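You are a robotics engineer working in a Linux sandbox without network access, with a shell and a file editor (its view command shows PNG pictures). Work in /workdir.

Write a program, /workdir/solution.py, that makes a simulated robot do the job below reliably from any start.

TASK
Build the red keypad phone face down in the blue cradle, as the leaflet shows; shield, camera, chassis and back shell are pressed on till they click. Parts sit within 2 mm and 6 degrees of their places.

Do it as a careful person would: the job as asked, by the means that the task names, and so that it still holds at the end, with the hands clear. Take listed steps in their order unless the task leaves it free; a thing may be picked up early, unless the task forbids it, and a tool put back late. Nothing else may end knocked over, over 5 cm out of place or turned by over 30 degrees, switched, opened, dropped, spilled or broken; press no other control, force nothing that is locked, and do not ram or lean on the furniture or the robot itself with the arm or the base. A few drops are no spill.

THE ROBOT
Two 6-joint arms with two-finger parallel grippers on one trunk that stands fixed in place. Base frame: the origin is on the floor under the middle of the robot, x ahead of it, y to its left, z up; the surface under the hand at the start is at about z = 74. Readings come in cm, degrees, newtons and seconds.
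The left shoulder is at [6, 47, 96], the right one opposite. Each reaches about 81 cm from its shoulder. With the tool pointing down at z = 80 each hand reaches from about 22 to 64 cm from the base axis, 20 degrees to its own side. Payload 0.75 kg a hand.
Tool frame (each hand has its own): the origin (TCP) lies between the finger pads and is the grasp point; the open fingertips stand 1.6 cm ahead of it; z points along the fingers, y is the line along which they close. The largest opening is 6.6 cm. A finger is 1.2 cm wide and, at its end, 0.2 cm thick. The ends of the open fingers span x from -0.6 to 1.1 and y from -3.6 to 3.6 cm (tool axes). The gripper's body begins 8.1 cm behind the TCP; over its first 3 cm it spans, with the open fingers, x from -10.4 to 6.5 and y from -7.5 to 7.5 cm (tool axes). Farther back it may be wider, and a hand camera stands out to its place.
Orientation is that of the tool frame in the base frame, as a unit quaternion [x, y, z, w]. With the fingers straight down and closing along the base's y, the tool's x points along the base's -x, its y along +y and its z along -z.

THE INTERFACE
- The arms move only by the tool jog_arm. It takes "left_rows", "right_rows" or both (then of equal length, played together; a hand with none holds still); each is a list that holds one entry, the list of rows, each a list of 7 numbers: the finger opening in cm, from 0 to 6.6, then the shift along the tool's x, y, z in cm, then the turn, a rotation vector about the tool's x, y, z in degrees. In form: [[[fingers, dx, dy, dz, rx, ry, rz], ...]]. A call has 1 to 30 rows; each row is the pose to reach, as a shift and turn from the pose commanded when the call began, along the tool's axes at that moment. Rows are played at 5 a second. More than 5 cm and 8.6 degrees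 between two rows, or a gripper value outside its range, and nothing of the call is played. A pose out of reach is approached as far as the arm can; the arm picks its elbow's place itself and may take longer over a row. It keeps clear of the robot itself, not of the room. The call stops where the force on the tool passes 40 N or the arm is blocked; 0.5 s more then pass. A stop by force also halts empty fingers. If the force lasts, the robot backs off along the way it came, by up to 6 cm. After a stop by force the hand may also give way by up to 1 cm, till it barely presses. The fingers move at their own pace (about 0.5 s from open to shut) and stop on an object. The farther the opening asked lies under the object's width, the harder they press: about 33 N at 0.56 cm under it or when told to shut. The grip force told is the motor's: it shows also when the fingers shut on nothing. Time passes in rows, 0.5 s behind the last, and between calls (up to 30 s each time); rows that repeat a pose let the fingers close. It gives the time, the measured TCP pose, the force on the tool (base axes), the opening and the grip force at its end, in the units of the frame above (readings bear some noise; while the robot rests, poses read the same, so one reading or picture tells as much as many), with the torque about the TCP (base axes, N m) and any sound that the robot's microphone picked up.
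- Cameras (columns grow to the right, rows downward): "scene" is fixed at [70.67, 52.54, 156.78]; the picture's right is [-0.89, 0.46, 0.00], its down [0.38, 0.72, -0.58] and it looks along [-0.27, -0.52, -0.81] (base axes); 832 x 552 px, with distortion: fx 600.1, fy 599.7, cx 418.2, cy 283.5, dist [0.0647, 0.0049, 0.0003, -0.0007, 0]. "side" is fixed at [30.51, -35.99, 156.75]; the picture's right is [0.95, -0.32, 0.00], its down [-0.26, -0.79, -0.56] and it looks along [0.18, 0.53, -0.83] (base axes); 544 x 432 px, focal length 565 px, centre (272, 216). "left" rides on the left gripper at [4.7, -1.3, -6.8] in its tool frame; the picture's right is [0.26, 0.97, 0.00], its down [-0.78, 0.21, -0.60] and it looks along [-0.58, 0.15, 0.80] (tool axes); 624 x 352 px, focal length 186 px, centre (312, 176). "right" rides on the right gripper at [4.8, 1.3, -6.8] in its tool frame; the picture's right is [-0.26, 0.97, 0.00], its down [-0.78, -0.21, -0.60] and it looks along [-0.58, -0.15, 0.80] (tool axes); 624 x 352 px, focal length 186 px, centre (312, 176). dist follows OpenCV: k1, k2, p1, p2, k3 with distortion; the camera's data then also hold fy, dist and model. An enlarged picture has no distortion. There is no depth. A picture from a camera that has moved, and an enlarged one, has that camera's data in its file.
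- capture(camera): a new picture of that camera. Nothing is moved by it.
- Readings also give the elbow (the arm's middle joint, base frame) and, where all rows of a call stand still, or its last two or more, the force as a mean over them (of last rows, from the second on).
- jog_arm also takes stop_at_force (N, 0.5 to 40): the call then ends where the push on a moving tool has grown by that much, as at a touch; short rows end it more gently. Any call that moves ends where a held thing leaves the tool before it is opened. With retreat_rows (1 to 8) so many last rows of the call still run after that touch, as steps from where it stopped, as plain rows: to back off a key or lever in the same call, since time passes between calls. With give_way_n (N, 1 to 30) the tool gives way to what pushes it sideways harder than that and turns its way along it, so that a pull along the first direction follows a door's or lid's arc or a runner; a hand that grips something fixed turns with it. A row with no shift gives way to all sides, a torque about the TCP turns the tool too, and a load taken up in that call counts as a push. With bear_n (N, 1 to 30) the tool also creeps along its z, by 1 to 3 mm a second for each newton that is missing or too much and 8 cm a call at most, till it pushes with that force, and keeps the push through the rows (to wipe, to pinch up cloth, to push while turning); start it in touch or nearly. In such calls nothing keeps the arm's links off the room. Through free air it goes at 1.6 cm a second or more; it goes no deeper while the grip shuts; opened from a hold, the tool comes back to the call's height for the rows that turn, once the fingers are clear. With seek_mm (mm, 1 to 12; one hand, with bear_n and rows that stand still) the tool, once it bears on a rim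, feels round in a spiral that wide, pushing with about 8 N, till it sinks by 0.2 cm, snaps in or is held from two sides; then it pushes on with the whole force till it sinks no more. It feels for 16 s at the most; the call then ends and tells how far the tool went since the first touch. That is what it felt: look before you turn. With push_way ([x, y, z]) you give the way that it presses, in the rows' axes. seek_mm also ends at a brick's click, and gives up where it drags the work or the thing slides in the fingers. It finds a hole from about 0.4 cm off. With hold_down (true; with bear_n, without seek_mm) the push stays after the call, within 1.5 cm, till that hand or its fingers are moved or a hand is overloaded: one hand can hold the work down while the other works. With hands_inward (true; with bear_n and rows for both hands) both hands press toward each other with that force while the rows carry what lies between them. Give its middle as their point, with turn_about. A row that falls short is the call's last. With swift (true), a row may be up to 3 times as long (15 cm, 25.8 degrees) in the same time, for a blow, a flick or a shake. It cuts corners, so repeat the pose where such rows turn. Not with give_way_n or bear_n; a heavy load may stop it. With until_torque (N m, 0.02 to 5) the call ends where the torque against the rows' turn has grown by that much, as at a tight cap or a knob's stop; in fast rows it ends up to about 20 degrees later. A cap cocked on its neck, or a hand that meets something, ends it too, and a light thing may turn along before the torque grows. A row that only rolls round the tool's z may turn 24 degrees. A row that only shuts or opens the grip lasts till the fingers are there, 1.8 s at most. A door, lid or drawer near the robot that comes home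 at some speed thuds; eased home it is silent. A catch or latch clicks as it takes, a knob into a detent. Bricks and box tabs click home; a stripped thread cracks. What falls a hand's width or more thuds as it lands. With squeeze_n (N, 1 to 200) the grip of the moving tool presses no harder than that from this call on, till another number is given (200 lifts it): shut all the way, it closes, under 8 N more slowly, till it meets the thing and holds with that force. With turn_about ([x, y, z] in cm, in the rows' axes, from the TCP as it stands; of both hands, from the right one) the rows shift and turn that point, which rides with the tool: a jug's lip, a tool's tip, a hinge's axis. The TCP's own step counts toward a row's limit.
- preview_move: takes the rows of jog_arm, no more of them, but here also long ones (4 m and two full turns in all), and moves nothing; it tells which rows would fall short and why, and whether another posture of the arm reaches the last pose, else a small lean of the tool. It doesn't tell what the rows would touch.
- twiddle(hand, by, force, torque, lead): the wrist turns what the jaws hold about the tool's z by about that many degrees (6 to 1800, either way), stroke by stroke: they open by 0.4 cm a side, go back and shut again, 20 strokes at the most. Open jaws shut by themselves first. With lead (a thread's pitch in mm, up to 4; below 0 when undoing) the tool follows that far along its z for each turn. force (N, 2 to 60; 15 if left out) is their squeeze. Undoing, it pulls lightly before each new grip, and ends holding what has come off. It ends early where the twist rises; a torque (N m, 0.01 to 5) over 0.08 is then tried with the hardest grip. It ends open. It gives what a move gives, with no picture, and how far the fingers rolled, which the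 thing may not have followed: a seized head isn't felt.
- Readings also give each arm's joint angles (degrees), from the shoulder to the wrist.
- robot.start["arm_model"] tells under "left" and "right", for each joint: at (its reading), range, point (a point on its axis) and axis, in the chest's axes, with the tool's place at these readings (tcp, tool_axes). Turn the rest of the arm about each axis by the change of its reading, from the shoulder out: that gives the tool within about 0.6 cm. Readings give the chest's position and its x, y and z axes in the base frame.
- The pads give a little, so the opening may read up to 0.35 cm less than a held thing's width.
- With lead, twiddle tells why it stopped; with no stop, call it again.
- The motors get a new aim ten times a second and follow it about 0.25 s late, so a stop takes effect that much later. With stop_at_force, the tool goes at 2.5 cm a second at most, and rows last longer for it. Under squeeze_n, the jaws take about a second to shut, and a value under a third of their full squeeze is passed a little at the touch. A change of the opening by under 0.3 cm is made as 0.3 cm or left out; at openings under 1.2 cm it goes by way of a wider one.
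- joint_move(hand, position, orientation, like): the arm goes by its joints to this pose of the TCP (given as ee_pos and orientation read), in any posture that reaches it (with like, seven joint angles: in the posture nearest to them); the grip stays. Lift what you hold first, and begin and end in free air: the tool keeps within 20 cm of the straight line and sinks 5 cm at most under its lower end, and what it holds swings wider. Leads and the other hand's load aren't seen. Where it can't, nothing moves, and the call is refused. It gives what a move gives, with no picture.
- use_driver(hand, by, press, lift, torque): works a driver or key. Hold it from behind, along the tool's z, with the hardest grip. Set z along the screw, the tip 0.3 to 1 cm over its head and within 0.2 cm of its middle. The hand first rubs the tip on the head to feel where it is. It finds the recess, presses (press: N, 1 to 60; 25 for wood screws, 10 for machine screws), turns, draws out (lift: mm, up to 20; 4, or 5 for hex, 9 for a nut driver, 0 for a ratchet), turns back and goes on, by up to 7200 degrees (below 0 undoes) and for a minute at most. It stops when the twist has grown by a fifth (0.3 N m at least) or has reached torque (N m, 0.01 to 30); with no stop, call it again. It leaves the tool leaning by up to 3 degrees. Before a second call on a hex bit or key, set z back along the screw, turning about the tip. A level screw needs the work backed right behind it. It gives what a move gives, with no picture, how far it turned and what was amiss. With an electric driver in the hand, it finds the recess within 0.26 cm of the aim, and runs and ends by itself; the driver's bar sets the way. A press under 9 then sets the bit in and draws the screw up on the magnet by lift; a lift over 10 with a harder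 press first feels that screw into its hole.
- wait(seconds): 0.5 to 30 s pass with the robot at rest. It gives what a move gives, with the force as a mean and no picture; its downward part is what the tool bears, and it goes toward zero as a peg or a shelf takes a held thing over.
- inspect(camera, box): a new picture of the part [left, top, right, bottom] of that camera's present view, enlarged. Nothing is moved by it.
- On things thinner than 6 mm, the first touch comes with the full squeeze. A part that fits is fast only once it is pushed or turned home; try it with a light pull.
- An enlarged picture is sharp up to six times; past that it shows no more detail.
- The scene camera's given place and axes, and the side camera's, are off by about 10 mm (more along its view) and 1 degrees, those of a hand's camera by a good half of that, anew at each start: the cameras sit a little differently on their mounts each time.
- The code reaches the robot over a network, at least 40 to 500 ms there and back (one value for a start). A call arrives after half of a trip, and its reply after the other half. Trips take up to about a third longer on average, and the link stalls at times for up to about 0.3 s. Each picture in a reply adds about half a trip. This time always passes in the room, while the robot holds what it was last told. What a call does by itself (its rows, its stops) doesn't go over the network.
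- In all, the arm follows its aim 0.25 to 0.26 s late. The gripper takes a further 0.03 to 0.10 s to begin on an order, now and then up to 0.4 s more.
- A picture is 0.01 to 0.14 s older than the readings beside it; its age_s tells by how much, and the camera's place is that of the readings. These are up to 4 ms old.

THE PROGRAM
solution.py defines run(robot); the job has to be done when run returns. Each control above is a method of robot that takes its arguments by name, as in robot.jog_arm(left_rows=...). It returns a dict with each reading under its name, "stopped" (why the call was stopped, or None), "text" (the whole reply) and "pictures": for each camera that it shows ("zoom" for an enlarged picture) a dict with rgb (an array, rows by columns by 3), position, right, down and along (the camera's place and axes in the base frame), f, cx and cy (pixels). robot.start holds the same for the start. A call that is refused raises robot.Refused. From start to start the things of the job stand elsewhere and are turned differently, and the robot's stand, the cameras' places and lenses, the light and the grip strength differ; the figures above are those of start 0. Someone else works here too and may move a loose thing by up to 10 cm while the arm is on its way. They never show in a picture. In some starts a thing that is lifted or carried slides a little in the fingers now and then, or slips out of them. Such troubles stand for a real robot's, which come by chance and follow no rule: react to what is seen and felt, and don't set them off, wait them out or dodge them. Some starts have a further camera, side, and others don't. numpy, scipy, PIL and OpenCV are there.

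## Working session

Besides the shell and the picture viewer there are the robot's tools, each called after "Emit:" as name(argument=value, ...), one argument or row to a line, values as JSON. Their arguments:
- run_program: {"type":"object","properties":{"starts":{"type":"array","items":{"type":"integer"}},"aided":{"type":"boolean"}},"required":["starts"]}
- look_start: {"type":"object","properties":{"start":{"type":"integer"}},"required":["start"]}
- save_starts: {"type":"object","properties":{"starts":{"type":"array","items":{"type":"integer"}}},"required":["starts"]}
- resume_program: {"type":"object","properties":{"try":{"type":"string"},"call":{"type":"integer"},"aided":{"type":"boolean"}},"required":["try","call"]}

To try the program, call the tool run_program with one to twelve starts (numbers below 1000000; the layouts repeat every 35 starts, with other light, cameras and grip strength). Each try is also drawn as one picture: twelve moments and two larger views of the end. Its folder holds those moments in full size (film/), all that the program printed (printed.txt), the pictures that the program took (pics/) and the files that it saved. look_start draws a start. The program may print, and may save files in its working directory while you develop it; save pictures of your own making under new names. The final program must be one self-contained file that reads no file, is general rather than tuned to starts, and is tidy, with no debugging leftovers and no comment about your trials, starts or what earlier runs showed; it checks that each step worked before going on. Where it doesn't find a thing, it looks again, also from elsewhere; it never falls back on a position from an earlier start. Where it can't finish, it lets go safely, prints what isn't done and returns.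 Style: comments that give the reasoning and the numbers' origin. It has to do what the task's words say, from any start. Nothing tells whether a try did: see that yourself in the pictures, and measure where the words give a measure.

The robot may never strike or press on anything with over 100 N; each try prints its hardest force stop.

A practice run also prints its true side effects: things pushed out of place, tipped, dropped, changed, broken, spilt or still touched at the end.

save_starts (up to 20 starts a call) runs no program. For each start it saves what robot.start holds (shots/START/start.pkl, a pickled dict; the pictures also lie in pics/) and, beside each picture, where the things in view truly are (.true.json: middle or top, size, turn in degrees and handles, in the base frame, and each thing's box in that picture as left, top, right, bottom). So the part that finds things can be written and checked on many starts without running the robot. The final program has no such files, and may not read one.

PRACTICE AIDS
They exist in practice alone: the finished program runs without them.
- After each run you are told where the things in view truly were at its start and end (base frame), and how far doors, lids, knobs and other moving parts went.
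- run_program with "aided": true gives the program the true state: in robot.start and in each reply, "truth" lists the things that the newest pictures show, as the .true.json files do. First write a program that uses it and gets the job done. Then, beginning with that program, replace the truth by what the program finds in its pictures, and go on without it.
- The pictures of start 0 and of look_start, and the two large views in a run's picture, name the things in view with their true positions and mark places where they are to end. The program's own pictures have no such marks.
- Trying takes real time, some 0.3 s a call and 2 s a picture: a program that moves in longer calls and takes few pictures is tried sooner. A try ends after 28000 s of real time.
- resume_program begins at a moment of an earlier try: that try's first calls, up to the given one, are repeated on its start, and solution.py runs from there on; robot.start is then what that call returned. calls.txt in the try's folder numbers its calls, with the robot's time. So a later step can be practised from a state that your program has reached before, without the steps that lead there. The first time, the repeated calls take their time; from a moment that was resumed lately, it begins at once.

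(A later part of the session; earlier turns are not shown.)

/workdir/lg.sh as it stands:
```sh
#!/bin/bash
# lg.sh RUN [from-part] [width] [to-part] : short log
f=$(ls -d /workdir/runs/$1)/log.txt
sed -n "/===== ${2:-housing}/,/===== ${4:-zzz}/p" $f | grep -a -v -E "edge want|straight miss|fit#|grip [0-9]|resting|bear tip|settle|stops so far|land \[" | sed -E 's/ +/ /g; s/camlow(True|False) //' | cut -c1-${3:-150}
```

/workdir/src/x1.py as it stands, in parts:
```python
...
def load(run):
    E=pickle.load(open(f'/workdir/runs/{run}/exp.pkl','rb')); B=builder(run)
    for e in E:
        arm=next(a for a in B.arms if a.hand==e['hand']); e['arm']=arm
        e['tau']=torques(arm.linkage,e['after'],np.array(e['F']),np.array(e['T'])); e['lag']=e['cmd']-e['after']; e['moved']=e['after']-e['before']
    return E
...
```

```bash
cd /workdir; cat src/offl.py; grep -a -B1 "LOOK FAILED" runs/03[1256]*/log.txt | grep -a "fit#" | sed -E 's/ +/ /g; s/runs.//; s/.log.txt-\[[0-9 ]*\]//; s/grip.*//' | cut -c1-150
```

```text
# offline helpers: rebuild a Builder from a saved look
import sys,glob,pickle,os; sys.path.insert(0,'/workdir/src')
import dev
from h_job import *
class R:
    Refused=Exception
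    def __init__(s,run): s.start=pickle.load(open(f'/workdir/runs/{run}/start.pkl','rb'))
_B={}
def builder(run):
    if run not in _B: _B[run]=Builder(R(run))
    return _B[run]
def at_state(run,n):
    B=builder(run); dev.restore(B,pickle.load(open(f'/workdir/runs/{run}/state_{n}.pkl','rb'))); return B
def at_look(run,n):
    f=n if isinstance(n,str) else glob.glob(f'/workdir/runs/{run}/look/{n:03}*.pkl')[0]
    d=pickle.load(open(f,'rb')); B=builder(run); dev.restore(B,d['state'])
    return B,next(a for a in B.arms if a.hand==d['hand']),[dev.unpack(p) for p in d['pics']],d
def part(B,n): return next(p for p in B.scene.parts if p.name==n)
032_start1 fit#266 r agr0.44 inn [-0.04 -0.01 -0.04 0.18 -0.04 -0.13] 
032_start20 fit#134 r agr0.35 inn [ 0.13 -0.01 0.04 0.27 0.04 0.02] housi0.05 keypa0.16
032_start20 fit#143 r agr0.41 inn [ 0.01 -0.02 0.02 0.03 0.07 0.01] housi0.16 keypa0.12
032_start20 fit#264 l agr0.39 inn [-0.1 -0.03 -0.05 0.06 -0.52 0.13] housi0.11 displ0.22 keypa0.60 
032_start20 fit#268 l agr0.44 inn [-0.08 -0.02 -0.04 0.3 -0.01 -0.27] keypa0.85 earpi0.62 lamp0.85 
032_start20 fit#283 l agr0.43 inn [ 0.03 0.02 0.03 -0.05 0.2 -0.02] housi0.13 displ0.25 keypa0.62 
032_start20 fit#302 l agr0.45 inn [-0.01 0.01 -0.01 0.03 -0.11 0.01] housi0.14 displ0.20 keypa0.61 
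032_start20 fit#393 r agr0.45 inn [-0.03 -0.02 -0.01 -0.05 -0.12 -0.05] housi0.12 keypa0.37
032_start20 fit#416 r agr0.41 inn [ 0.05 -0. 0.29 0.29 0.31 -0.05] 
032_start20 fit#496 r agr0.43 inn [ 0.05 -0.02 0.04 0.16 0.19 0.11] housi0.12 displ0.32 keypa0.73 
032_start21 fit#269 l agr0.44 inn [ 0.18 -0.33 0.13 1.2 2.03 -0.26] lamp0.60 
032_start33 fit#316 l agr0.38 inn [-0.02 0.01 -0.1 -0.2 -0.21 -0.16] housi0.45 board0.16 camer0.52
032_start33 fit#339 r agr0.45 inn [ 0.05 0.01 0.04 -0.02 0.29 -0.11] keypa0.81 micro0.51 board0.19 shiel0.18 buzze0.70 
032_start33 fit#353 r agr0.43 inn [-0.06 0.02 0. -0.1 0.01 0. ] housi0.54 keypa0.85 micro0.51 board0.12 shiel0.24 buzze0.73 
032_start33 fit#367 r agr0.40 inn [-0. 0.02 0.02 -0.02 0.03 0.01] housi0.61 keypa0.84 micro0.53 board0.15 shiel0.16 buzze0.77 
032_start33 fit#381 r agr0.42 inn [ 0.02 -0. 0.01 -0.05 0.06 0.01] housi0.59 keypa0.86 micro0.53 board0.13 shiel0.21 buzze0.73 
032_start33 fit#395 r agr0.43 inn [-0.01 0.04 0.03 -0.06 0.07 0.01] housi0.54 keypa0.82 micro0.51 board0.15 shiel0.22 buzze0.73 
032_start33 fit#408 r agr0.42 inn [ 0. -0.02 -0. -0.03 -0.04 0.04] housi0.59 keypa0.85 micro0.52 board0.14 shiel0.20 buzze0.72 
032_start33 fit#422 r agr0.42 inn [-0. 0.03 0.02 -0.03 0.04 0.05] housi0.59 keypa0.83 micro0.54 board0.15 shiel0.19 buzze0.71 
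032_start33 fit#437 r agr0.42 inn [-0.01 0.01 0.01 0.04 -0.13 0.05] housi0.60 keypa0.83 micro0.50 board0.12 shiel0.22 buzze0.78 
032_start33 fit#451 r agr0.42 inn [-0.01 0.02 0.02 -0.02 -0.06 0. ] housi0.56 keypa0.86 micro0.51 board0.14 shiel0.22 buzze0.76 
032_start33 fit#465 r agr0.42 inn [-0.01 0. -0.02 -0.05 0.01 0.04] housi0.56 keypa0.86 micro0.53 board0.16 shiel0.19 buzze0.78 
032_start33 fit#479 r agr0.43 inn [-0.02 0.02 0.03 -0.06 0.03 -0.04] housi0.58 keypa0.85 micro0.39 board0.10 shiel0.17 buzze0.79 
032_start33 fit#493 r agr0.41 inn [-0.02 0.01 -0. 0.01 -0.03 -0.02] housi0.57 keypa0.85 micro0.40 board0.13 shiel0.16 buzze0.78 
032_start33 fit#507 r agr0.43 inn [-0. 0.01 0.02 -0.04 0.03 0.01] housi0.58 keypa0.85 micro0.51 board0.14 shiel0.23 buzze0.76 
032_start33 fit#520 r agr0.44 inn [-0.04 0.01 -0. -0.03 -0.02 -0.03] housi0.53 keypa0.86 micro0.40 board0.14 shiel0.17 buzze0.77 
032_start33 fit#534 r agr0.44 inn [-0.04 0.01 0.03 -0.01 0.01 0.02] housi0.67 keypa0.84 micro0.44 board0.12 shiel0.16 buzze0.80 
032_start33 fit#549 r agr0.41 inn [-0.06 -0. -0.02 -0.06 -0.03 -0.01] housi0.62 keypa0.82 micro0.44 board0.13 shiel0.15 buzze0.79 
032_start33 fit#565 r agr0.43 inn [ 0.01 0.02 0. -0.01 -0.02 -0.02] housi0.59 keypa0.85 micro0.52 board0.13 shiel0.23 buzze0.73 
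032_start33 fit#579 r agr0.44 inn [-0.02 -0.01 0. -0.03 -0.09 -0.03] housi0.58 keypa0.86 micro0.43 board0.12 shiel0.16 buzze0.76 
036_start38 fit#165 r agr0.42 inn [ 0.03 0.03 0.03 -0.15 0.12 -0.12] earpi0.77 
036_start38 fit#304 l agr0.43 inn [-0.04 -0.05 0. 0.06 -0.19 0.29] louds0.81 
036_start50 fit#118 l agr0.29 inn [ 0.1 -0.05 0.24 0.12 -0.67 -0.02] housi0.40 displ0.40 earpi0.73 
036_start54 fit#249 l agr0.34 inn [-0.06 -0.04 0.07 0.27 -0.18 0.16] louds0.78 
036_start57 fit#237 l agr0.43 inn [-0. 0.03 0.09 0.18 -0.19 0.01] louds0.80 
036_start57 fit#239 l agr0.39 inn [ 0.01 -0. 0.01 0.04 -0.11 0.02] louds0.80 
036_start57 fit#241 l agr0.37 inn [-0.02 0.02 0.04 0.01 -0.02 0.02] louds0.79 
036_start57 fit#251 l agr0.37 inn [-0.02 0.02 -0.02 0.02 -0.02 0.08] louds0.79 
036_start57 fit#253 l agr0.32 inn [ 0.01 0. 0.05 0.03 -0.13 -0.03] louds0.79 
036_start57 fit#255 l agr0.39 inn [ 0.01 0. 0.02 0.1 0.05 -0.07] louds0.80 
036_start62 fit#203 l agr0.44 inn [-0.02 0.01 -0.03 -0.05 -0.06 -0. ] housi0.73 earpi0.55 board0.18 camer0.66 
036_start62 fit#227 l agr0.43 inn [ 0.03 0.05 -0. -0.03 0.01 -0.03] 
036_start63 fit#269 l agr0.43 inn [-0.02 0.05 0.01 -0.05 -0.03 -0.05] lamp0.01
036_start65 fit#279 l agr0.44 inn [ 0.12 -0. 0.03 0.06 0.35 -0.37] louds0.81 
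```

```bash
cd /workdir; ./lg.sh 036_start40 board 160 shield | grep -a -v aim | head -48; ./lg.sh 036_start64 shell 160 | head -14;  ./lg.sh 036_start64 board 160 shield | grep -a -v aim| head -24
```

```text
[529 526] ===== board
[529 526] PICK board (6.52 -10.01 1.13 h-0.1 t0.2) right lean36 room2.0 tip [0.11 0. 0.45] z0.17 w1.82
[546 556] picked True True gap 1.7 vs plan [ 0.14 -0.03 0. 0.65 0.19 0.05]
[546 556] PUT board (-4.34 -10.51 1.29 h26.7 t1.8) False room7.5
[547 560] STOPPED stopped in row 8 (right hand): the held thing left the tool; the commanded pose is now the measured one
[547 560] hunt board
[554 566] find board True (0.36 -9.72 1.11 h18.2 t3.7)
[557 570] find board True (0.35 -9.71 1.11 h18.2 t3.8)
[557 570] PICK board (0.35 -9.71 1.11 h18.2 t3.8) left lean28 room4.6 tip [0.71 0.27 0.34] z0.12 w2.63
[580 605] picked False False gap 2.52
[580 605] hunt board
[585 610] find board True (0.65 -9.34 1.15 h24.1 t4.8)
[585 610] PICK board (0.65 -9.34 1.15 h24.1 t4.8) left lean28 room4.7 tip [ 0.71 -0.34 0.34] z0.13 w2.63
[600 630] picked False False gap 2.52
[600 630] hunt board
[606 637] find board True (0.38 -8.87 1.12 h23.6 t1.2)
[606 637] PICK board (0.38 -8.87 1.12 h23.6 t1.2) left lean24 room3.3 tip [0.71 0.31 0.3 ] z0.10 w2.63
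[624 658] picked False False gap 2.52
[624 658] hunt board
[629 663] find board True (0.53 -8.38 1.14 h24.9 t5.0)
[629 663] PICK board (0.53 -8.38 1.14 h24.9 t5.0) left lean24 room4.1 tip [0.71 0.31 0.34] z0.15 w2.63
[645 691] picked False False gap 2.52
[645 691] hunt board
[651 701] find board True (0.44 -8.23 1.14 h27.4 t5.8)
[651 701] PICK board (0.44 -8.23 1.14 h27.4 t5.8) left lean21 room3.5 tip [0.71 0.38 0.29] z0.14 w2.63
[670 733] picked False False gap 2.52
[670 733] hunt board
[676 740] find board True (0.27 -8.18 1.17 h28.2 t5.5)
[676 740] PICK board (0.27 -8.18 1.17 h28.2 t5.5) left lean21 room1.4 tip [0.71 0.37 0.3 ] z0.14 w2.63
[694 767] picked False False gap 2.52
[694 767] hunt board
[700 778] find board True (0.18 -8.37 1.14 h27.4 t5.5)
[700 778] PICK board (0.18 -8.37 1.14 h27.4 t5.5) left lean21 room3.7 tip [0.71 0.38 0.29] z0.13 w2.63
[717 808] picked False False gap 2.52
[717 808] hunt board
[723 815] find board True (0.02 -8.14 1.15 h30.2 t5.4)
[723 815] PICK board (0.02 -8.14 1.15 h30.2 t5.4) left lean21 room4.9 tip [0.71 0.38 0.28] z0.12 w2.63
[737 830] refind board [ 0.16 -0.28 -0.01 -1.39 -0.4 -0.51]
[737 830] picked True True gap 2.52 vs plan [-0.01 0.28 0.09 2.97 0.09 1.21]
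[737 830] PUT board (0.01 0.02 2.04 h0.1 t1.0) True room10.8
[769 862] put done True True (0.03 0.08 2.04 h-0.0 t0.4) off [ 0.02 0.03 -0.01 0.36 -0.15 -0.03]
[769 862] ===== shield
[989 1273] ===== shell
[989 1273] PICK shell (6.50 -19.04 1.09 h-0.4 t0.2) right lean32 room17.2 tip [-5.13 0. 0.41] z0.15 w5.40
[1009 1308] picked False True gap 6.61
[1009 1308] PICK shell (6.51 -19.01 1.10 h-0.0 t0.3) right lean36 room16.3 tip [-2.78 0. 0.44] z0.15 w5.40
[1028 1329] picked False True gap 6.61
[1028 1329] PICK shell (6.50 -19.02 1.09 h-0.1 t0.2) right lean40 room16.6 tip [-3.61 0. 0.28] z-0.03 w5.40
[1047 1350] picked False True gap 6.61
[1047 1350] PICK shell (6.50 -19.03 1.09 h-0.1 t0.2) right lean28 room18.0 tip [-5.17 0. 0.42] z0.18 w5.40
[1066 1376] picked True True gap 5.36 vs plan [ 0. 0.01 0.02 0.33 0.07 -0.12]
[1066 1376] PUT shell (0.02 -0.04 2.68 h-0.1 t0.1) True room3.3
[1069 1381] aim [ 0.02 -0.19 2.88 0.27 0.21 0.19] raised 0.0
[1074 1388] aim [-0.05 -0.11 0.99 -0.04 0.22 -0.18] raised 0.0
[1079 1393] aim [-0.04 -0.12 0.74 -0.33 0.25 -0.24] raised 0.0
[1091 1407] put done True True (0.21 -0.04 2.72 h-0.3 t0.1) off [ 0.16 -0.01 0.04 0.09 -0.12 -0.31]
[367 455] ===== board
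[367 455] PICK board (6.53 -9.99 1.10 h0.2 t0.3) right lean28 room7.4 tip [ 0.71 -0.27 0.32] z0.09 w2.63
[386 488] picked True True gap 2.54 vs plan [ 0.02 0.06 0.1 -0.53 0.36 -0.09]
[386 488] PUT board (-0.02 0.03 2.04 h-0.1 t0.3) True room2.0
[418 528] put done True True (0.20 0.11 2.22 h-0.5 t6.2) off [ 0.24 0.08 0.17 6.12 0.1 -0.41]
[418 528] PICK board (0.20 0.11 2.22 h-0.5 t6.2) left lean16 room19.2 tip [0.71 0.44 0.17] z-0.01 w2.63
[425 544] picked False True gap 3.8
[425 544] PICK board (0.19 0.13 2.06 h-0.8 t0.9) left lean4 room12.3 tip [0.24 0. 0.2 ] z0.16 w1.82
[429 556] refind board [ 0.03 -0.02 0.16 4.73 0.69 0.02]
[429 556] picked False True gap 6.61
[429 556] PICK board (0.22 0.12 2.22 h-0.4 t5.8) left lean4 room10.0 tip [ 0.71 -0.05 0.12] z0.03 w2.63
[450 582] picked True True gap 2.54 vs plan [ 0. -0.02 0.08 0.8 0.06 -1.21]
[450 582] PUT board (0.05 0.02 2.05 h0.1 t0.2) True room13.8
[469 603] land CAUGHT [-0.01 -0.07 0.21]
[486 620] put done True True (0.05 0.05 2.05 h-0.1 t0.4) off [ 0.01 0.02 -0. 0.27 0.04 0.08]
[486 620] ===== shield
```

```bash
cd /workdir; awk -F'[][ ]' '$2>=585 && $2<=602' runs/036_start40/log.txt | sed -E 's/ +/ /g; s/band.*//' | cut -c1-170; awk -F'[][ ]' '$2>=989 && $2<=1010' runs/036_start64/log.txt | sed -E 's/ +/ /g; s/band.*//' | cut -c1-170; grep -a -n "fit#" runs/036_start40/log.txt | awk -F'[][ ]' '$2>=590 && $2<=610' | cut -c1-60
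```

```text
[585 610] resting board [ 2.76 -8.44 1.09] 1.92(0.66 -9.38 1.19 h23.9 t7.5) 1.84(0.74 -9.28 1.10 h21.2 t0.0) 1.29(1.46 -9.18 1.10 h-156.2 t0.0)
[585 610] resting board [ 0.65 -9.36 1.41] 1.89(0.68 -9.42 1.18 h25.0 t6.5) 1.86(0.73 -9.27 1.10 h21.1 t0.0) 1.29(1.00 -9.12 1.10 h-157.2 t0.0)
[585 610] fit#187 l agr0.74 inn [-0.02 0.01 -0. -0.01 0.05 0.01] 
[585 610] fit#188 l agr0.74 inn [-0.03 0.01 0. -0.02 0.05 0. ] 
[585 610] find board True (0.65 -9.34 1.15 h24.1 t4.8)
[585 610] PICK board (0.65 -9.34 1.15 h24.1 t4.8) left lean28 camlowFalse room4.7 tip [ 0.71 -0.34 0.34] z0.13 w2.63
[588 614] fit#189 l agr0.71 inn [-0.06 0.01 -0.06 0.1 0.22 0. ] board0.70
[589 616] straight miss [-0.31 0.21 -1.09 0.72 0.72 -0.04] 
[590 618] straight miss [ 0.01 0.19 -1.14 0.7 0.97 0.29] 
[591 620] straight miss [-0.04 -0.07 -0.03 -0.09 0.4 0.01] 
[593 620] fit#190 l agr0.74 inn [ 0.07 -0.02 0.03 0.01 -0.11 0.04] board0.75
[594 622] edge want [ 0.01 0.11 -0.7 ] miss [-0.01 -0.11 0.36] F [5.0, -5.1, -0.8]
[595 624] edge want [ 0.01 0.11 -0.76] miss [ 0.05 -0.07 0.34] F [3.4, -3.6, 0.4]
[596 625] edge want [-0.05 0.07 -0.54] miss [0.01 0.01 0.08] F [2.3, -2.8, 3.0]
[597 626] edge want [-0.01 -0.01 -0.08] miss [0.02 0. 0.07] F [-4.7, 5.3, 2.5]
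[598 627] edge want [ 0. 0. -0.04] miss [ 0.1 -0.03 0.09] F [4.7, -4.3, 3.4]
[599 629] grip 0.0 gap 2.52 force 11.1 moved [ 0.1 -0.03 0.05]
[600 630] straight miss [-0.29 0.35 -1.47 1.02 1.34 0.15] 
[600 630] picked False False gap 2.52
[600 630] hunt board
[601 632] edge want [ 0. 0. -0.04] miss [ 0.07 -0.02 -0.05] F [5.2, -4.8, 1.6]
[602 634] grip 3.02 gap 3.02 force 0.0 moved [ 0.07 -0.02 -0.07]
[989 1273] fit#289 l agr0.77 inn [ 0.01 -0.01 0.02 0.05 0.08 0.08] chass0.83 batte0.81
[989 1273] fit#290 l agr0.77 inn [ 0. -0. 0. 0.01 0.02 0.02] chass0.84 batte0.80
[989 1273] settle battery was [ 0.05 0. 0.02 0.19 -0.06 -0.11] 0.81 now 0.80
[989 1273] confirmed loudspeaker:True[ 0.03 -0.03 0.01] lamp:True[ 0.04 0.02 -0. ] battery:True[0.06 0. 0. ]
[989 1273] ===== shell
[989 1273] PICK shell (6.50 -19.04 1.09 h-0.4 t0.2) right lean32 camlowFalse room17.2 tip [-5.13 0. 0.41] z0.15 w5.40
[994 1292] fit#291 r agr0.78 inn [-0.03 -0.04 0.04 -0.12 -0.16 -0.11] 
[995 1295] straight miss [ 0.07 -0.16 -0.11 -0.04 -0.04 -0.34] 
[997 1295] fit#292 r agr0.74 inn [ 0.02 0.04 0.08 0.07 -0.01 0.04] shell0.82
[998 1298] edge want [-0.2 0.21 -0.58] miss [ 0.04 0.1 -0.02] F [-2.9, -4.2, 0.9]
[999 1299] edge want [-0.04 -0.1 -0.38] miss [-0. 0.02 0.06] F [-1.1, -2.0, 1.3]
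[1000 1300] edge want [ 0. -0.02 -0.26] miss [ 0.04 -0.03 0.22] F [0.6, 1.1, -0.4]
[1001 1301] edge want [-0.04 0.03 -0.22] miss [-0.01 -0.05 0.16] F [0.2, -1.4, 0.1]
[1002 1302] edge want [ 0.01 0.05 -0.16] miss [ 0.02 -0.04 0.17] F [-1.2, -1.4, 0.3]
[1003 1303] edge want [-0.02 0.04 -0.17] miss [ 0.02 -0.03 0.17] F [-1.1, -0.8, 1.8]
[1004 1304] edge want [-0.02 0.03 -0.17] miss [ 0.02 -0.03 0.17] F [-0.6, -1.3, 0.7]
[1005 1305] edge want [-0.02 0.03 -0.17] miss [ 0.02 -0.02 0.18] F [-0.5, -0.3, 0.8]
[1006 1306] edge want [-0.02 0.02 -0.18] miss [ 0.03 -0.01 0.18] F [-0.5, 0.3, 2.0]
[1007 1307] edge want [-0.03 0.01 -0.18] miss [ 0.02 -0.01 0.17] F [0.4, 0.4, 0.0]
[1008 1308] edge want [-0.02 0.01 -0.17] miss [ 0.01 -0.02 0.17] F [0.7, 0.1, -0.3]
[1009 1308] edge want [-0.01 0.02 -0.17] miss [ 0.01 -0.02 0.16] F [-1.4, -1.7, 0.3]
[1009 1308] picked False True gap 6.61
[1009 1308] PICK shell (6.51 -19.01 1.10 h-0.0 t0.3) right lean36 camlowFalse room16.3 tip [-2.78 0. 0.44] z0.15 w5.40
[1010 1311] straight miss [-0.08 -0.05 -0.1 -0.22 0.4 0.11] 
682:[593 620]    fit#190 l agr0.74 inn [ 0.07 -0.02  0.03  0
695:[605 637]   fit#191 l agr0.74 inn [-0.01 -0.01 -0.02 -0.
698:[606 637]    fit#194 l agr0.73 inn [ 0.01  0.   -0.   -0
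699:[606 637]    fit#195 l agr0.73 inn [ 0.01  0.   -0.   -0
702:[609 642]    fit#196 l agr0.68 inn [-0.02  0.02 -0.05  0
```

```bash
cd /workdir; cat > src/mv.py <<'EOF'
# mv.py RUN from to : commanded and reached joints
import pickle,sys
from h_job import *
np.set_printoptions(precision=2,suppress=True,linewidth=200)
def moves(run):
    f=open(f'/workdir/runs/{run}/moves.pkl','rb'); out=[]
    while True:
        try: out.append(pickle.load(f))
        except EOFError: return out
if __name__=='__main__':
    for m in moves(sys.argv[1]):
        if int(sys.argv[2])<=m['call']<=int(sys.argv[3]):
            print(m['call'],m['why'][:4],len(m['cmds']),'dcmd',m['cmds'][-1]-m['cmd0'],'q',m['after'].round(1),'dq',m['after']-m['before'],'lag',m['cmds'][-1]-m['after'])
EOF
./py src/mv.py 036_start40 586 601 | sed -E 's/ +/ /g'; echo; ./py src/mv.py 036_start64 995 1009 | sed -E 's/ +/ /g'
```

```text
586 foll 6 dcmd [ 4.35 14.34 -18.38 -14.62 1.48 20.74] q [ 45.3 63.1 42.3 5.1 50. 154.2] dq [ 4.02 11.33 -17.05 -14.25 1.44 20.3 ] lag [ 0.41 -1.01 -1.01 -0.59 0.24 0.61]
589 foll 5 dcmd [ 0.15 1.13 2.22 -0.35 -3.4 0.02] q [ 45.5 64.3 43.6 4.5 47. 154.4] dq [ 0.26 1.08 1.52 -0.54 -3.02 0.19] lag [ 0.3 -1.07 -0.07 -0.32 -0.18 0.43]
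590 foll 6 dcmd [-0.23 -3.93 -1.07 -0.08 1.68 0.14] q [ 45.3 64. 41.8 4.4 49.2 154.9] dq [-0.2 -0.26 -1.83 -0.15 2.21 0.51] lag [ 0.27 -4.75 0.69 -0.25 -0.71 0.06]
591 foll 4 dcmd [ 0.23 1.17 1.07 0.34 -1.68 -0.6 ] q [ 45.4 63.8 42.7 4.9 47.6 154.3] dq [ 0.12 -0.21 0.94 0.53 -1.63 -0.6 ] lag [ 0.38 -3.36 0.82 -0.44 -0.76 0.05]
594 edge 4 dcmd [-0.1 0.33 0.93 0.16 -1.24 -0.27] q [ 45.4 63.8 43.5 5.1 46.5 154. ] dq [-0.04 0.05 0.69 0.3 -1.02 -0.34] lag [ 0.27 -3.06 0.98 -0.47 -0.88 0.11]
595 edge 6 dcmd [-0.03 0.78 1.09 0.17 -1.86 -0.25] q [ 45.4 63.6 45.1 5.3 44.2 153.6] dq [-0.02 -0.23 1.62 0.19 -2.22 -0.41] lag [ 0.27 -2.05 0.45 -0.49 -0.52 0.26]
596 edge 4 dcmd [ 0. 0.35 0.98 0.12 -1.33 -0.16] q [ 45.4 63.6 46.1 5.3 43. 153.6] dq [ 0.02 0.02 0.96 0.01 -1.22 0.02] lag [ 0.25 -1.73 0.47 -0.38 -0.62 0.08]
597 edge 1 dcmd [-0.04 0.21 -0.44 0. 0.23 -0.02] q [ 45.4 63.7 46. 5.3 43.1 153.6] dq [-0. 0.05 -0.09 -0. 0.04 0. ] lag [ 0.22 -1.57 0.12 -0.38 -0.43 0.06]
598 edge 1 dcmd [-0.06 -0.03 -0.07 0.04 0.1 -0.07] q [ 45.5 63.6 46.2 5.1 42.5 153.5] dq [ 0.02 -0.09 0.24 -0.2 -0.57 -0.06] lag [ 0.14 -1.51 -0.18 -0.14 0.24 0.05]
600 foll 5 dcmd [ 0.01 -3.1 0.37 -0.47 1.28 0.72] q [ 45.4 63.4 46. 5. 44.6 154. ] dq [-0.08 -0.19 -0.23 -0.12 2.06 0.46] lag [ 0.23 -4.42 0.43 -0.49 -0.54 0.31]
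601 edge 7 dcmd [ 0.22 0.4 2.55 0.09 -2.96 -0.04] q [ 45.4 62.5 48.4 5.1 41.5 154. ] dq [ 0.06 -0.84 2.43 0.1 -3.02 0.05] lag [ 0.39 -3.18 0.55 -0.49 -0.48 0.23]

995 foll 6 dcmd [-0.51 2.11 1.12 -1.99 -1.9 2.57] q [ 48.7 39.8 92.8 -44.1 32.9 -93.5] dq [-0.35 1.63 1.15 -2.38 -2.4 2.75] lag [-0.07 -0.25 -0.07 0.23 -0.14 -0.21]
998 edge 3 dcmd [ 0.36 1.14 -1.64 0.48 0.55 -0.28] q [ 48.9 41. 92. -43.8 32.8 -93.6] dq [ 0.3 0.95 -0.58 0.14 -0.11 0.23] lag [ 0.12 -0.28 -0.88 0.44 0.45 -0.38]
999 edge 2 dcmd [-0.04 0.52 0.05 -0.6 -0.44 0.68] q [ 48.9 41.4 91.9 -44. 32.9 -93.1] dq [ 0.04 0.42 -0.11 -0.19 0.11 0.58] lag [ 0.04 -0.17 -0.72 0.03 -0.1 -0.28]
1000 edge 3 dcmd [-0.27 -0.72 0.36 0.42 0.12 -0.72] q [ 48.8 41.4 91.9 -44. 32.9 -93.4] dq [-0.07 0.04 0.01 -0.05 -0.06 -0.36] lag [-0.15 -0.94 -0.37 0.5 0.08 -0.64]
1001 edge 1 dcmd [ 0.08 -0.04 -0.15 0.19 0.18 -0.16] q [ 48.8 41.4 91.9 -43.8 32.8 -93.6] dq [-0.02 0.01 0.04 0.21 -0.03 -0.17] lag [-0.05 -0.98 -0.56 0.49 0.29 -0.63]
1002 edge 2 dcmd [ 0.14 0.4 -0.15 -0.29 -0.11 0.46] q [ 48.8 41.5 91.9 -43.8 32.9 -93.5] dq [ 0.01 0.03 -0.07 -0.02 0.06 0.12] lag [ 0.08 -0.61 -0.65 0.22 0.12 -0.29]
1003 edge 1 dcmd [ 0.08 -0.14 0.2 -0.08 -0. 0.15] q [ 48.8 41.5 91.9 -43.8 32.9 -93.5] dq [ 0.01 0.01 -0.02 0.01 0.01 -0.01] lag [ 0.15 -0.76 -0.43 0.13 0.11 -0.13]
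1004 edge 1 dcmd [-0.04 -0.11 0.09 0.03 -0.01 -0.07] q [ 48.8 41.5 91.9 -43.8 32.9 -93.5] dq [0. 0. 0. 0. 0. 0.] lag [ 0.11 -0.87 -0.34 0.16 0.1 -0.2 ]
1005 edge 1 dcmd [-0.09 0. -0.11 0.13 0.03 -0.23] q [ 48.8 41.5 91.8 -43.8 32.9 -93.5] dq [ 0.01 -0. -0.02 0.02 0.02 -0.02] lag [ 0.01 -0.86 -0.43 0.26 0.11 -0.41]
1006 edge 1 dcmd [ 0.1 0.02 0.03 -0.07 0.01 0.16] q [ 48.8 41.5 91.8 -43.8 32.9 -93.5] dq [-0. 0.02 -0.04 0.02 0.02 -0.03] lag [ 0.11 -0.86 -0.36 0.17 0.11 -0.22]
1007 edge 2 dcmd [-0.19 -0.26 -0.03 0.33 0.11 -0.54] q [ 48.8 41.5 91.8 -43.8 32.9 -93.5] dq [ 0.01 0. 0.02 -0.02 -0.01 0.04] lag [-0.09 -1.12 -0.4 0.52 0.23 -0.79]
1008 edge 1 dcmd [ 0.13 0.16 0.07 -0.27 -0.1 0.42] q [ 48.9 41.5 91.9 -43.8 32.9 -93.5] dq [ 0. -0.02 0.04 -0.02 -0.02 0.03] lag [ 0.04 -0.94 -0.37 0.28 0.14 -0.4 ]
1009 edge 1 dcmd [ 0.03 0.06 -0.02 -0.05 -0.02 0.08] q [ 48.9 41.5 91.9 -43.8 32.9 -93.5] dq [ 0. 0.01 -0. -0.01 -0.01 0.01] lag [ 0.07 -0.89 -0.39 0.24 0.13 -0.34]
```

```bash
cd /workdir; cat > /tmp/fr.py <<'EOF'
from mv import *
import glob
for d in sorted(glob.glob('/workdir/runs/036*')):
    run=d.split('/')[-1]; M=moves(run); line=run[-2:]
    for hand in ('left','right'):
        R=[]
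        for m in M:
            if m['hand']!=hand or m['why']!='follow' or len(m['cmds'])<4: continue
            way=m['cmds'][-1]-m['cmds'][-2]; dq=m['after']-m['before']; lag=m['cmds'][-1]-m['after']; q=m['after']
            if abs(way[1])<.03 or abs(way[2])<.03 or abs(dq[1])<.6: continue
            lever=np.sin(np.radians(q[1]+11.2))+np.sin(np.radians(q[1]+q[2]))
            ee=lag[2]-(-0.43+0.52*np.sign(way[2]))
            R.append((lever,np.sign(way[1]),lag[1]+ee/2,ee,q[2],np.sign(way[2])))
        R=np.array(R); line+=f' | {hand[0]}'
        for s in (1,-1):
            r=R[(R[:,1]==s)&(R[:,0]>1.2)]; model=-1.48-0.9*(r[:,0]-1.6)+s*(1.22+.5*(r[:,0]-1.6)); e=r[:,2]-model
            far=r[:,0]>1.8
            line+=f' {"dn" if s>0 else "up"} {np.median(e[~far]):+.2f}/{np.median(e[far]) if far.any() else 0:+.2f}({e.std():.2f})'
        far=R[:,4]<52
        line+=f' elb {np.median(R[~far,3]):+.2f}/{np.median(R[far,3]):+.2f} half{np.median(R[:,3]*R[:,5]):+.2f}'
    print(line)
EOF
./py /tmp/fr.py 2>/dev/null
```

```text
38 | l dn -0.04/-0.07(0.18) up +0.19/+0.07(0.46) elb +0.29/+0.46 half-0.26 | r dn +0.06/-0.04(0.28) up -0.05/+0.14(0.27) elb -0.11/+0.04 half-0.13
40 | l dn -0.16/-0.64(0.52) up -0.70/-0.60(0.62) elb +0.13/+0.32 half-0.12 | r dn +0.01/+0.06(0.56) up +0.01/-0.05(0.22) elb +0.06/-0.03 half-0.27
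50 | l dn +0.03/+0.07(0.17) up -0.04/-0.01(0.21) elb -0.11/-0.15 half-0.22 | r dn +0.06/-0.10(0.15) up +0.07/-0.13(0.23) elb -0.09/-0.43 half-0.03
54 | l dn +0.14/-0.00(0.32) up +0.15/+0.22(0.41) elb +0.06/+0.15 half-0.31 | r dn +0.01/-0.03(0.40) up +0.03/+0.24(0.24) elb -0.01/-0.08 half-0.01
55 | l dn -0.04/-0.04(0.16) up +0.12/+0.24(0.23) elb +0.14/+0.03 half-0.22 | r dn -0.13/-0.14(0.33) up -0.04/+0.10(0.40) elb -0.04/+0.07 half-0.21
57 | l dn -0.10/-0.10(0.38) up +0.15/+0.18(0.22) elb +0.18/+0.14 half-0.19 | r dn +0.04/+0.00(1.45) up -0.06/+0.09(0.57) elb +0.03/-0.26 half-0.10
59 | l dn -0.02/-0.01(0.32) up +0.07/+0.16(0.49) elb +0.09/+0.07 half-0.15 | r dn +0.13/+0.11(0.17) up +0.14/+0.21(0.42) elb +0.08/+0.35 half-0.35
62 | l dn -0.17/-0.16(0.25) up -0.12/+0.14(0.41) elb +0.15/+0.44 half-0.20 | r dn +0.02/-0.01(0.44) up -0.03/-0.01(0.19) elb +0.03/+0.10 half-0.24
63 | l dn +0.01/-0.02(0.36) up -0.04/-0.00(0.47) elb +0.04/-0.15 half-0.15 | r dn +0.03/-0.00(0.16) up +0.12/+0.33(0.28) elb +0.24/+0.36 half-0.22
64 | l dn +0.10/+0.02(0.41) up +0.12/+0.27(0.59) elb +0.11/+0.17 half-0.16 | r dn -0.00/+0.02(0.17) up +0.14/+0.13(0.20) elb -0.02/+0.06 half-0.18
65 | l dn +0.13/+0.10(0.14) up +0.07/+0.01(0.48) elb +0.16/+0.27 half-0.27 | r dn +0.05/-0.06(0.40) up +0.03/+0.16(0.22) elb -0.02/+0.27 half-0.17
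69 | l dn +0.02/+0.00(0.16) up +0.01/+0.11(0.23) elb +0.10/+0.09 half-0.12 | r dn +0.04/+0.04(0.16) up +0.07/+0.28(0.21) elb +0.07/+0.43 half-0.22
```

```bash
cd /workdir; cat > /tmp/fr2.py <<'EOF'
from mv import *
M=moves(sys.argv[1]); out=[]
for m in M:
    if m['hand']!=sys.argv[2] or m['why']!='follow' or len(m['cmds'])<4: continue
    way=m['cmds'][-1]-m['cmds'][-2]; dq=m['after']-m['before']; lag=m['cmds'][-1]-m['after']; q=m['after']
    if abs(way[1])<.03 or abs(way[2])<.03: continue
    lever=np.sin(np.radians(q[1]+11.2))+np.sin(np.radians(q[1]+q[2])); s=np.sign(way[1])
    ee=lag[2]-(-0.43+0.52*np.sign(way[2]))
    model=-1.48-0.9*(lever-1.6)+s*(1.22+.5*(lever-1.6))
    out.append(f"{m['call']}{'d' if s>0 else 'u'}{'' if abs(dq[1])>.6 else '*'}:{lag[1]+ee/2-model:+.1f},{ee:+.1f}@{q[1]:.0f}")
print(' '.join(out))
EOF
./py /tmp/fr2.py 036_start40 left; grep -a -n "joint_move" runs/036_start40/calls.txt | head -20
```

```text
58d:+0.2,-0.5@42 62u:+0.0,+0.4@40 65u:+0.2,+0.0@29 68d:+0.1,+0.0@35 71u*:+1.2,-0.4@36 74u:+0.2,+0.1@29 77d:+0.1,-0.1@39 81u:+0.1,-0.1@32 84d:-0.0,+0.1@55 87d:+0.1,+0.1@56 98u:+0.0,+0.4@56 101d:-0.1,+0.2@59 104d:-0.1,-0.2@60 121u*:-0.4,-0.6@61 132u*:-0.4,-0.5@60 144u*:-0.5,-0.8@59 147d:+0.0,-0.1@60 162u*:-0.5,-0.9@60 175u*:-0.5,-0.4@59 178d:-0.0,+0.1@60 199u:+0.0,+0.8@60 204d:-0.3,+0.1@23 207d:+0.1,+0.1@25 219d:+0.1,-0.3@61 222d:-0.2,-0.1@63 253u*:+0.2,+0.8@63 254u:+0.1,+0.0@62 255d:-0.0,-0.4@63 288u:-0.0,+0.7@62 293u:+0.0,+0.3@38 296d:-0.0,+0.1@40 307u:+0.1,+0.2@40 310d:+0.0,-0.8@60 313d:+0.1,-0.4@61 329u*:+0.1,-0.2@62 353u*:-0.4,-0.3@60 356d*:+0.0,+0.2@61 376u:+0.1,+0.6@61 381u:-0.1,+0.1@33 384d:-0.0,-0.0@35 398u:-0.6,-0.5@35 401d:-0.0,-0.2@64 404d:-0.1,-0.2@65 427u:+0.4,+0.9@66 433u:+0.1,+0.1@-31 475d:-0.0,-1.4@65 478d:-0.1,+0.7@67 489u:-0.0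,-0.4@65 495d:-0.0,+0.2@65 513u:-0.0,-0.4@64 518u:-0.1,-0.0@55 530u:+0.0,-0.1@-31 560d:-0.7,+0.6@63 563d:-0.9,-0.2@65 580u*:-0.8,+0.8@65 583u:-0.9,+0.3@52 586d:-0.6,-0.1@63 589d:-0.8,-0.2@64 590u*:-0.8,+1.6@64 591u*:+0.2,+0.7@64 600u*:-0.6,+1.4@63 603u:-0.8,+0.1@61 604u:-0.8,-0.3@48 607d:-0.8,+0.8@65 610u*:-0.6,-0.1@65 624u:-0.5,+0.4@64 627u:-0.8,+0.2@47 631d:-0.8,-0.1@64 634d:-0.7,-0.0@65 635u:-0.6,+1.0@64 636d*:-2.1,+0.4@64 645u*:-0.7,+0.7@64 648u:-0.8,+0.0@61 649d*:-2.5,+0.7@61 653u:+1.7,+0.7@65 656d*:-2.3,+0.3@65 673u:-0.5,+0.4@62 674u:-0.7,+0.4@46 678d:-0.7,+0.8@67 681d:-0.7,+0.8@69 682u:-0.6,+1.0@68 683u*:+0.2,-0.2@67 694u*:-0.6,+1.7@67 697u:-0.3,+0.2@64 698u:-0.6,+0.3@60 702u:+1.6,+0.3@65 705u*:-0.0,-0.0@65 717u*:-0.6,+0.9@64 720u:-0.4,+0.8@61 721u:-0.7,+0.5@46 724d:-0.6,+0.3@63 727d:-0.7,+0.5@65 735u:-0.9,-0.4@66 738u:-0.7,+0.2@57 741d:-0.6,+0.6@58 742u:-0.6,+0.9@57 743u*:+1.8,-0.2@57 765u:-0.6,+0.6@58 770d:-0.7,+0.6@64 773u:-0.7,+0.3@49 776d:-0.6,-0.6@65 779d:-0.6,+0.9@67 791u:+1.4,-0.0@53 794d:-0.9,+0.4@54 803u:-1.0,-0.6@54 806u:-0.6,+0.5@51 810d:-1.0,-0.0@58 813d:-0.7,+0.3@60 826u*:-0.8,+1.1@61 829u:-0.7,-0.1@56 832d:-0.8,+0.6@57 850u:-0.7,+0.5@58 855u:-0.8,+0.5@54 858d:-0.8,+0.1@55 867u:-0.8,+0.0@54 872u:-0.5,-0.2@-31 911d:-0.5,-0.0@62 914u:-0.8,+0.6@46 917d:-0.5,+0.7@59 920d:-0.7,+0.3@63 923d:-0.6,+0.5@65 933u:-1.0,+0.7@65 936u:-0.8,-0.1@56 939d:-0.5,+0.6@58 969u:-1.1,-0.2@58 975d:-2.1,+1.2@59 978d:-0.7,+0.3@59 985u:-0.8,+0.4@59 994d:-1.0,+0.1@67 1007u:-0.1,+1.6@68 1010u:-0.7,-0.2@53 1013d:-0.5,+0.4@54 1030u:-0.7,+1.1@54 1035u:-0.6,+0.9@53 1041u:-0.6,-0.0@46 1044u:-0.9,+0.5@44 1047d:-0.7,+0.3@45 1057u:-1.3,-0.5@46 1060d:-1.1,-1.2@56 1063d:-0.7,+0.4@58 1087u:-0.7,+0.5@55 1089u:+0.5,+0.4@56 1092d:-0.7,+0.3@57 1101u:-0.7,-0.1@57 1106d:-0.7,+0.5@45 1109d:-0.6,+0.3@48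 1122u:-0.8,+0.8@48 1126d:-0.8,-0.0@56 1129d:-0.7,+0.2@58 1149u:-0.5,+0.4@58 1155u:-0.7,+0.7@39 1158d:-0.9,+0.2@41 1168u:-0.7,+0.6@41 1172d:-0.8,+0.6@58 1175d:-0.6,+0.2@59 1202u*:-1.2,-0.4@59 1213u:-0.8,+0.4@57 1219u:-0.5,-0.2@-31 1263d:-0.6,+0.5@59 1266d:-0.6,-0.3@60 1276u:-0.6,+0.6@60 1278d:-3.5,-0.3@57 1281d:-0.6,+0.8@59 1296u:-0.8,+0.4@58 1298d:-0.8,-0.1@56 1301d:-0.4,+0.5@57 1315u:-0.4,+1.1@57 1319u:+0.7,-0.6@55 1322d:-1.1,-0.2@57 1350u:-0.8,-0.3@52 1358u:-0.5,+0.2@-30 1395d:-0.5,+0.9@61 1407u:-0.5,+0.7@63 1410u:-0.7,+0.1@48 1413d:-0.7,+0.3@50 1437u:+1.7,+0.5@55 1440d:-0.7,+0.9@57 1447u:-0.6,-0.4@55 1452u:-0.8,+0.1@-30
1:1 1.5 s joint_move
2:2 3.5 s joint_move
3:3 5.8 s joint_move
44:44 56.8 s joint_move
551:551 564.5 s joint_move
```

```bash
cd /workdir; ./py src/mv.py 036_start40 113 144 | sed -E 's/ +/ /g' | cut -c1-200 | awk '{print}' | sed -E 's/ q \[[^]]*\]//'; awk -F'[][ ]' '$2>=113 && $2<=131' runs/036_start40/log.txt | grep -a edge | sed -E 's/ +/ /g; s/band.*//' | cut -c1-170
```

```text
113 edge 2 dcmd [-0.02 0.14 0.33 -0.04 -0.46 0.1 ] dq [-0.04 -0.27 0.63 0.24 -0.49 -0.07] lag [ 0.18 -0.68 -0.57 -0.23 0.27 0.27]
114 edge 3 dcmd [-0.1 0.98 -0.74 -0.01 -0.26 -0.04] dq [ 0.01 0.67 -0.45 0.01 0.11 0.02] lag [ 0.07 -0.37 -0.86 -0.25 -0.09 0.21]
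115 edge 3 dcmd [-0.11 -0.69 0.27 0.05 0.38 -0.22] dq [ 0.02 -0.05 0.14 -0.1 -0.15 0.08] lag [-0.06 -1.01 -0.73 -0.1 0.45 -0.09]
116 edge 1 dcmd [ 0.01 -0.05 -0.06 0.01 0.11 -0.02] dq [-0.02 0.07 -0.14 0.1 0.13 -0.07] lag [-0.03 -1.13 -0.65 -0.19 0.42 -0.03]
117 edge 4 dcmd [-0.04 0.18 1.13 -0.11 -1.28 0.3 ] dq [-0.02 -0.15 0.63 0.03 -0.75 -0.12] lag [-0.05 -0.8 -0.16 -0.33 -0.1 0.38]
118 edge 2 dcmd [ 0.09 0.89 -0.87 -0.01 0. 0.1 ] dq [ 0.01 0.16 -0.12 -0.1 -0.09 0.18] lag [ 0.03 -0.07 -0.91 -0.24 -0.01 0.3 ]
119 edge 2 dcmd [-0.03 -0.75 1.02 -0.02 -0.26 0.04] dq [-0.01 0.01 -0.02 0.01 -0.01 -0.13] lag [ 0.01 -0.83 0.13 -0.27 -0.26 0.47]
120 edge 2 dcmd [ 0.11 0.73 -0.88 0. 0.17 0.08] dq [-0.01 0.02 -0.05 0. 0.02 -0.01] lag [ 0.13 -0.13 -0.71 -0.27 -0.11 0.56]
121 foll 5 dcmd [-0.12 -3.52 -0.31 0.31 1.15 -0.8 ] dq [ 0.04 -0.4 -0.48 0.24 0.87 -0.11] lag [-0.03 -3.24 -0.53 -0.2 0.17 -0.13]
124 edge 4 dcmd [-0.18 -0.43 2.21 -0.13 -1.78 0.26] dq [-0.11 -0.49 1.25 0.15 -1.09 -0.09] lag [-0.15 -3.28 0.61 -0.25 -0.6 0.11]
125 edge 2 dcmd [ 0.1 -0.01 0.58 -0.07 -0.53 0.25] dq [-0.03 -0.06 0.81 0.03 -0.67 0.12] lag [-0.02 -3.23 0.37 -0.35 -0.46 0.24]
126 edge 1 dcmd [-0.05 0.29 -0.66 0.04 0.35 -0.14] dq [-0.01 0. -0.05 0. 0.04 -0.02] lag [-0.05 -2.95 -0.24 -0.31 -0.14 0.11]
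127 edge 1 dcmd [-0.02 0.13 -0.01 -0.01 -0.12 0.01] dq [-0.01 -0.18 0.31 -0.03 -0.29 0.05] lag [-0.06 -2.64 -0.56 -0.29 0.03 0.08]
128 edge 4 dcmd [ 0.08 0.18 1.13 -0.14 -1.26 0.42] dq [-0.03 -0.06 0.43 0.07 -0.99 0.33] lag [ 0.05 -2.4 0.14 -0.51 -0.23 0.17]
129 edge 2 dcmd [ 0.11 0.14 0.38 -0.07 -0.48 0.25] dq [ 0. -0.17 0.51 -0.12 -0.41 0.01] lag [ 0.15 -2.09 0.01 -0.45 -0.3 0.41]
130 edge 1 dcmd [-0.03 -0.03 0.12 -0.01 -0.1 -0.01] dq [0. 0. 0. 0. 0. 0.] lag [ 0.12 -2.12 0.14 -0.46 -0.4 0.4 ]
131 edge 1 dcmd [-0.03 0.04 -0.03 0. -0.01 -0.03] dq [-0.01 0.02 -0.04 0. 0.02 -0.01] lag [ 0.1 -2.1 0.14 -0.46 -0.43 0.38]
132 foll 5 dcmd [-0.09 -1.62 -1.01 0.47 1.39 -0.62] dq [ 0.06 -0.46 -0.48 0.07 0.77 -0.15] lag [-0.05 -3.27 -0.39 -0.06 0.19 -0.09]
135 edge 4 dcmd [-0.17 -0.31 2. -0.14 -1.68 0.25] dq [-0.13 -0.38 1.47 0.23 -1.23 -0.09] lag [-0.1 -3.33 0.41 -0.38 -0.41 0.24]
136 edge 2 dcmd [ 0.23 0.29 -0.39 -0.03 0.16 0.21] dq [-0.01 -0.17 0.29 -0.03 -0.28 0.05] lag [ 0.14 -2.88 -0.28 -0.38 0.02 0.41]
137 edge 1 dcmd [-0.03 -0.13 0.28 -0.01 -0.16 0.01] dq [-0.01 0.02 -0.13 0.01 0.11 -0.04] lag [ 0.11 -3.02 0.14 -0.4 -0.25 0.45]
138 edge 1 dcmd [ 0.04 0.07 0.01 -0.01 -0.06 0.06] dq [ 0.01 0.03 -0.1 -0.01 0.09 0.23] lag [ 0.14 -2.98 0.24 -0.41 -0.4 0.28]
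139 edge 1 dcmd [-0.09 -0.28 0.67 -0.03 -0.4 0.01] dq [-0. -0.07 0.55 -0.04 -0.48 0. ] lag [ 0.05 -3.18 0.36 -0.4 -0.33 0.29]
140 edge 4 dcmd [ 0.08 0.55 0.79 -0.16 -1.28 0.44] dq [ 0.02 -0.18 1.07 -0.26 -1.41 0.48] lag [ 0.12 -2.45 0.07 -0.29 -0.2 0.24]
141 edge 1 dcmd [-0.02 0.11 0.18 -0.03 -0.28 0.06] dq [-0.01 0.02 -0.02 0.01 -0.02 -0.13] lag [ 0.11 -2.36 0.27 -0.33 -0.47 0.42]
142 edge 1 dcmd [ 0.03 -0.09 0.14 -0.01 -0.05 0.04] dq [ 0.01 -0.02 0.04 -0. -0.02 0.01] lag [ 0.13 -2.42 0.37 -0.34 -0.5 0.45]
143 edge 1 dcmd [-0.01 -0.02 0.22 -0.02 -0.2 0.05] dq [-0.03 -0.06 0.12 0.08 -0.15 -0.04] lag [ 0.16 -2.38 0.47 -0.44 -0.54 0.54]
144 foll 5 dcmd [-0.14 -1.41 -1.16 0.39 1.46 -0.75] dq [ 0.04 -0.55 0.01 -0.11 0.72 0.06] lag [-0.03 -3.23 -0.7 0.07 0.19 -0.27]
[113 135] edge want [-0.11 0.06 -0.35] miss [ 0.04 -0.06 0.3 ] F [3.7, -2.4, 1.1]
[114 136] edge want [-0.04 0.06 -0.45] miss [ 0. -0.04 -0.02] F [-5.7, 5.8, 1.3]
[115 137] edge want [-0. 0.04 0.02] miss [ 0.02 -0.04 -0.03] F [0.2, 0.1, -0.1]
[116 138] edge want [-0.02 0.04 0.03] miss [ 0. -0.04 -0.04] F [-0.1, -0.7, 0.6]
[117 140] edge want [-0. 0.04 -0.41] miss [-0. -0.05 0.25] F [0.7, -0.7, 1.2]
[118 140] edge want [ 0. 0.05 -0.37] miss [ 0.04 -0.07 0.28] F [-5.7, 6.0, 3.2]
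[119 142] edge want [-0.04 0.07 -0.28] miss [ 0.05 -0.07 0.28] F [-0.2, -1.2, 5.1]
[120 142] edge want [-0.05 0.07 -0.3 ] miss [ 0.06 -0.07 0.3 ] F [-9.0, 9.0, 4.1]
[124 146] edge want [-0.07 0.18 -0.21] miss [ 0.04 -0.1 0.08] F [6.5, -7.7, -1.8]
[125 147] edge want [-0.04 0.1 -0.23] miss [-0.06 0.01 -0.13] F [7.0, -8.5, -2.9]
[126 148] edge want [ 0.06 -0.01 0.13] miss [-0.05 0.01 -0.11] F [3.8, -4.4, -2.1]
[127 149] edge want [ 0.05 -0.01 0.11] miss [-0.04 0.01 -0.08] F [2.9, -3.6, -2.1]
[128 150] edge want [ 0.04 -0.01 -0.37] miss [ 0.07 -0.12 0.25] F [5.2, -6.4, -1.5]
[129 151] edge want [-0.07 0.12 -0.37] miss [ 0.05 -0.06 0.3 ] F [5.3, -5.3, 2.2]
[130 152] edge want [-0.05 0.06 -0.3 ] miss [ 0.05 -0.06 0.3 ] F [4.1, -3.3, 2.0]
[131 153] edge want [-0.05 0.06 -0.32] miss [ 0.06 -0.06 0.32] F [3.4, -4.9, 1.2]
```

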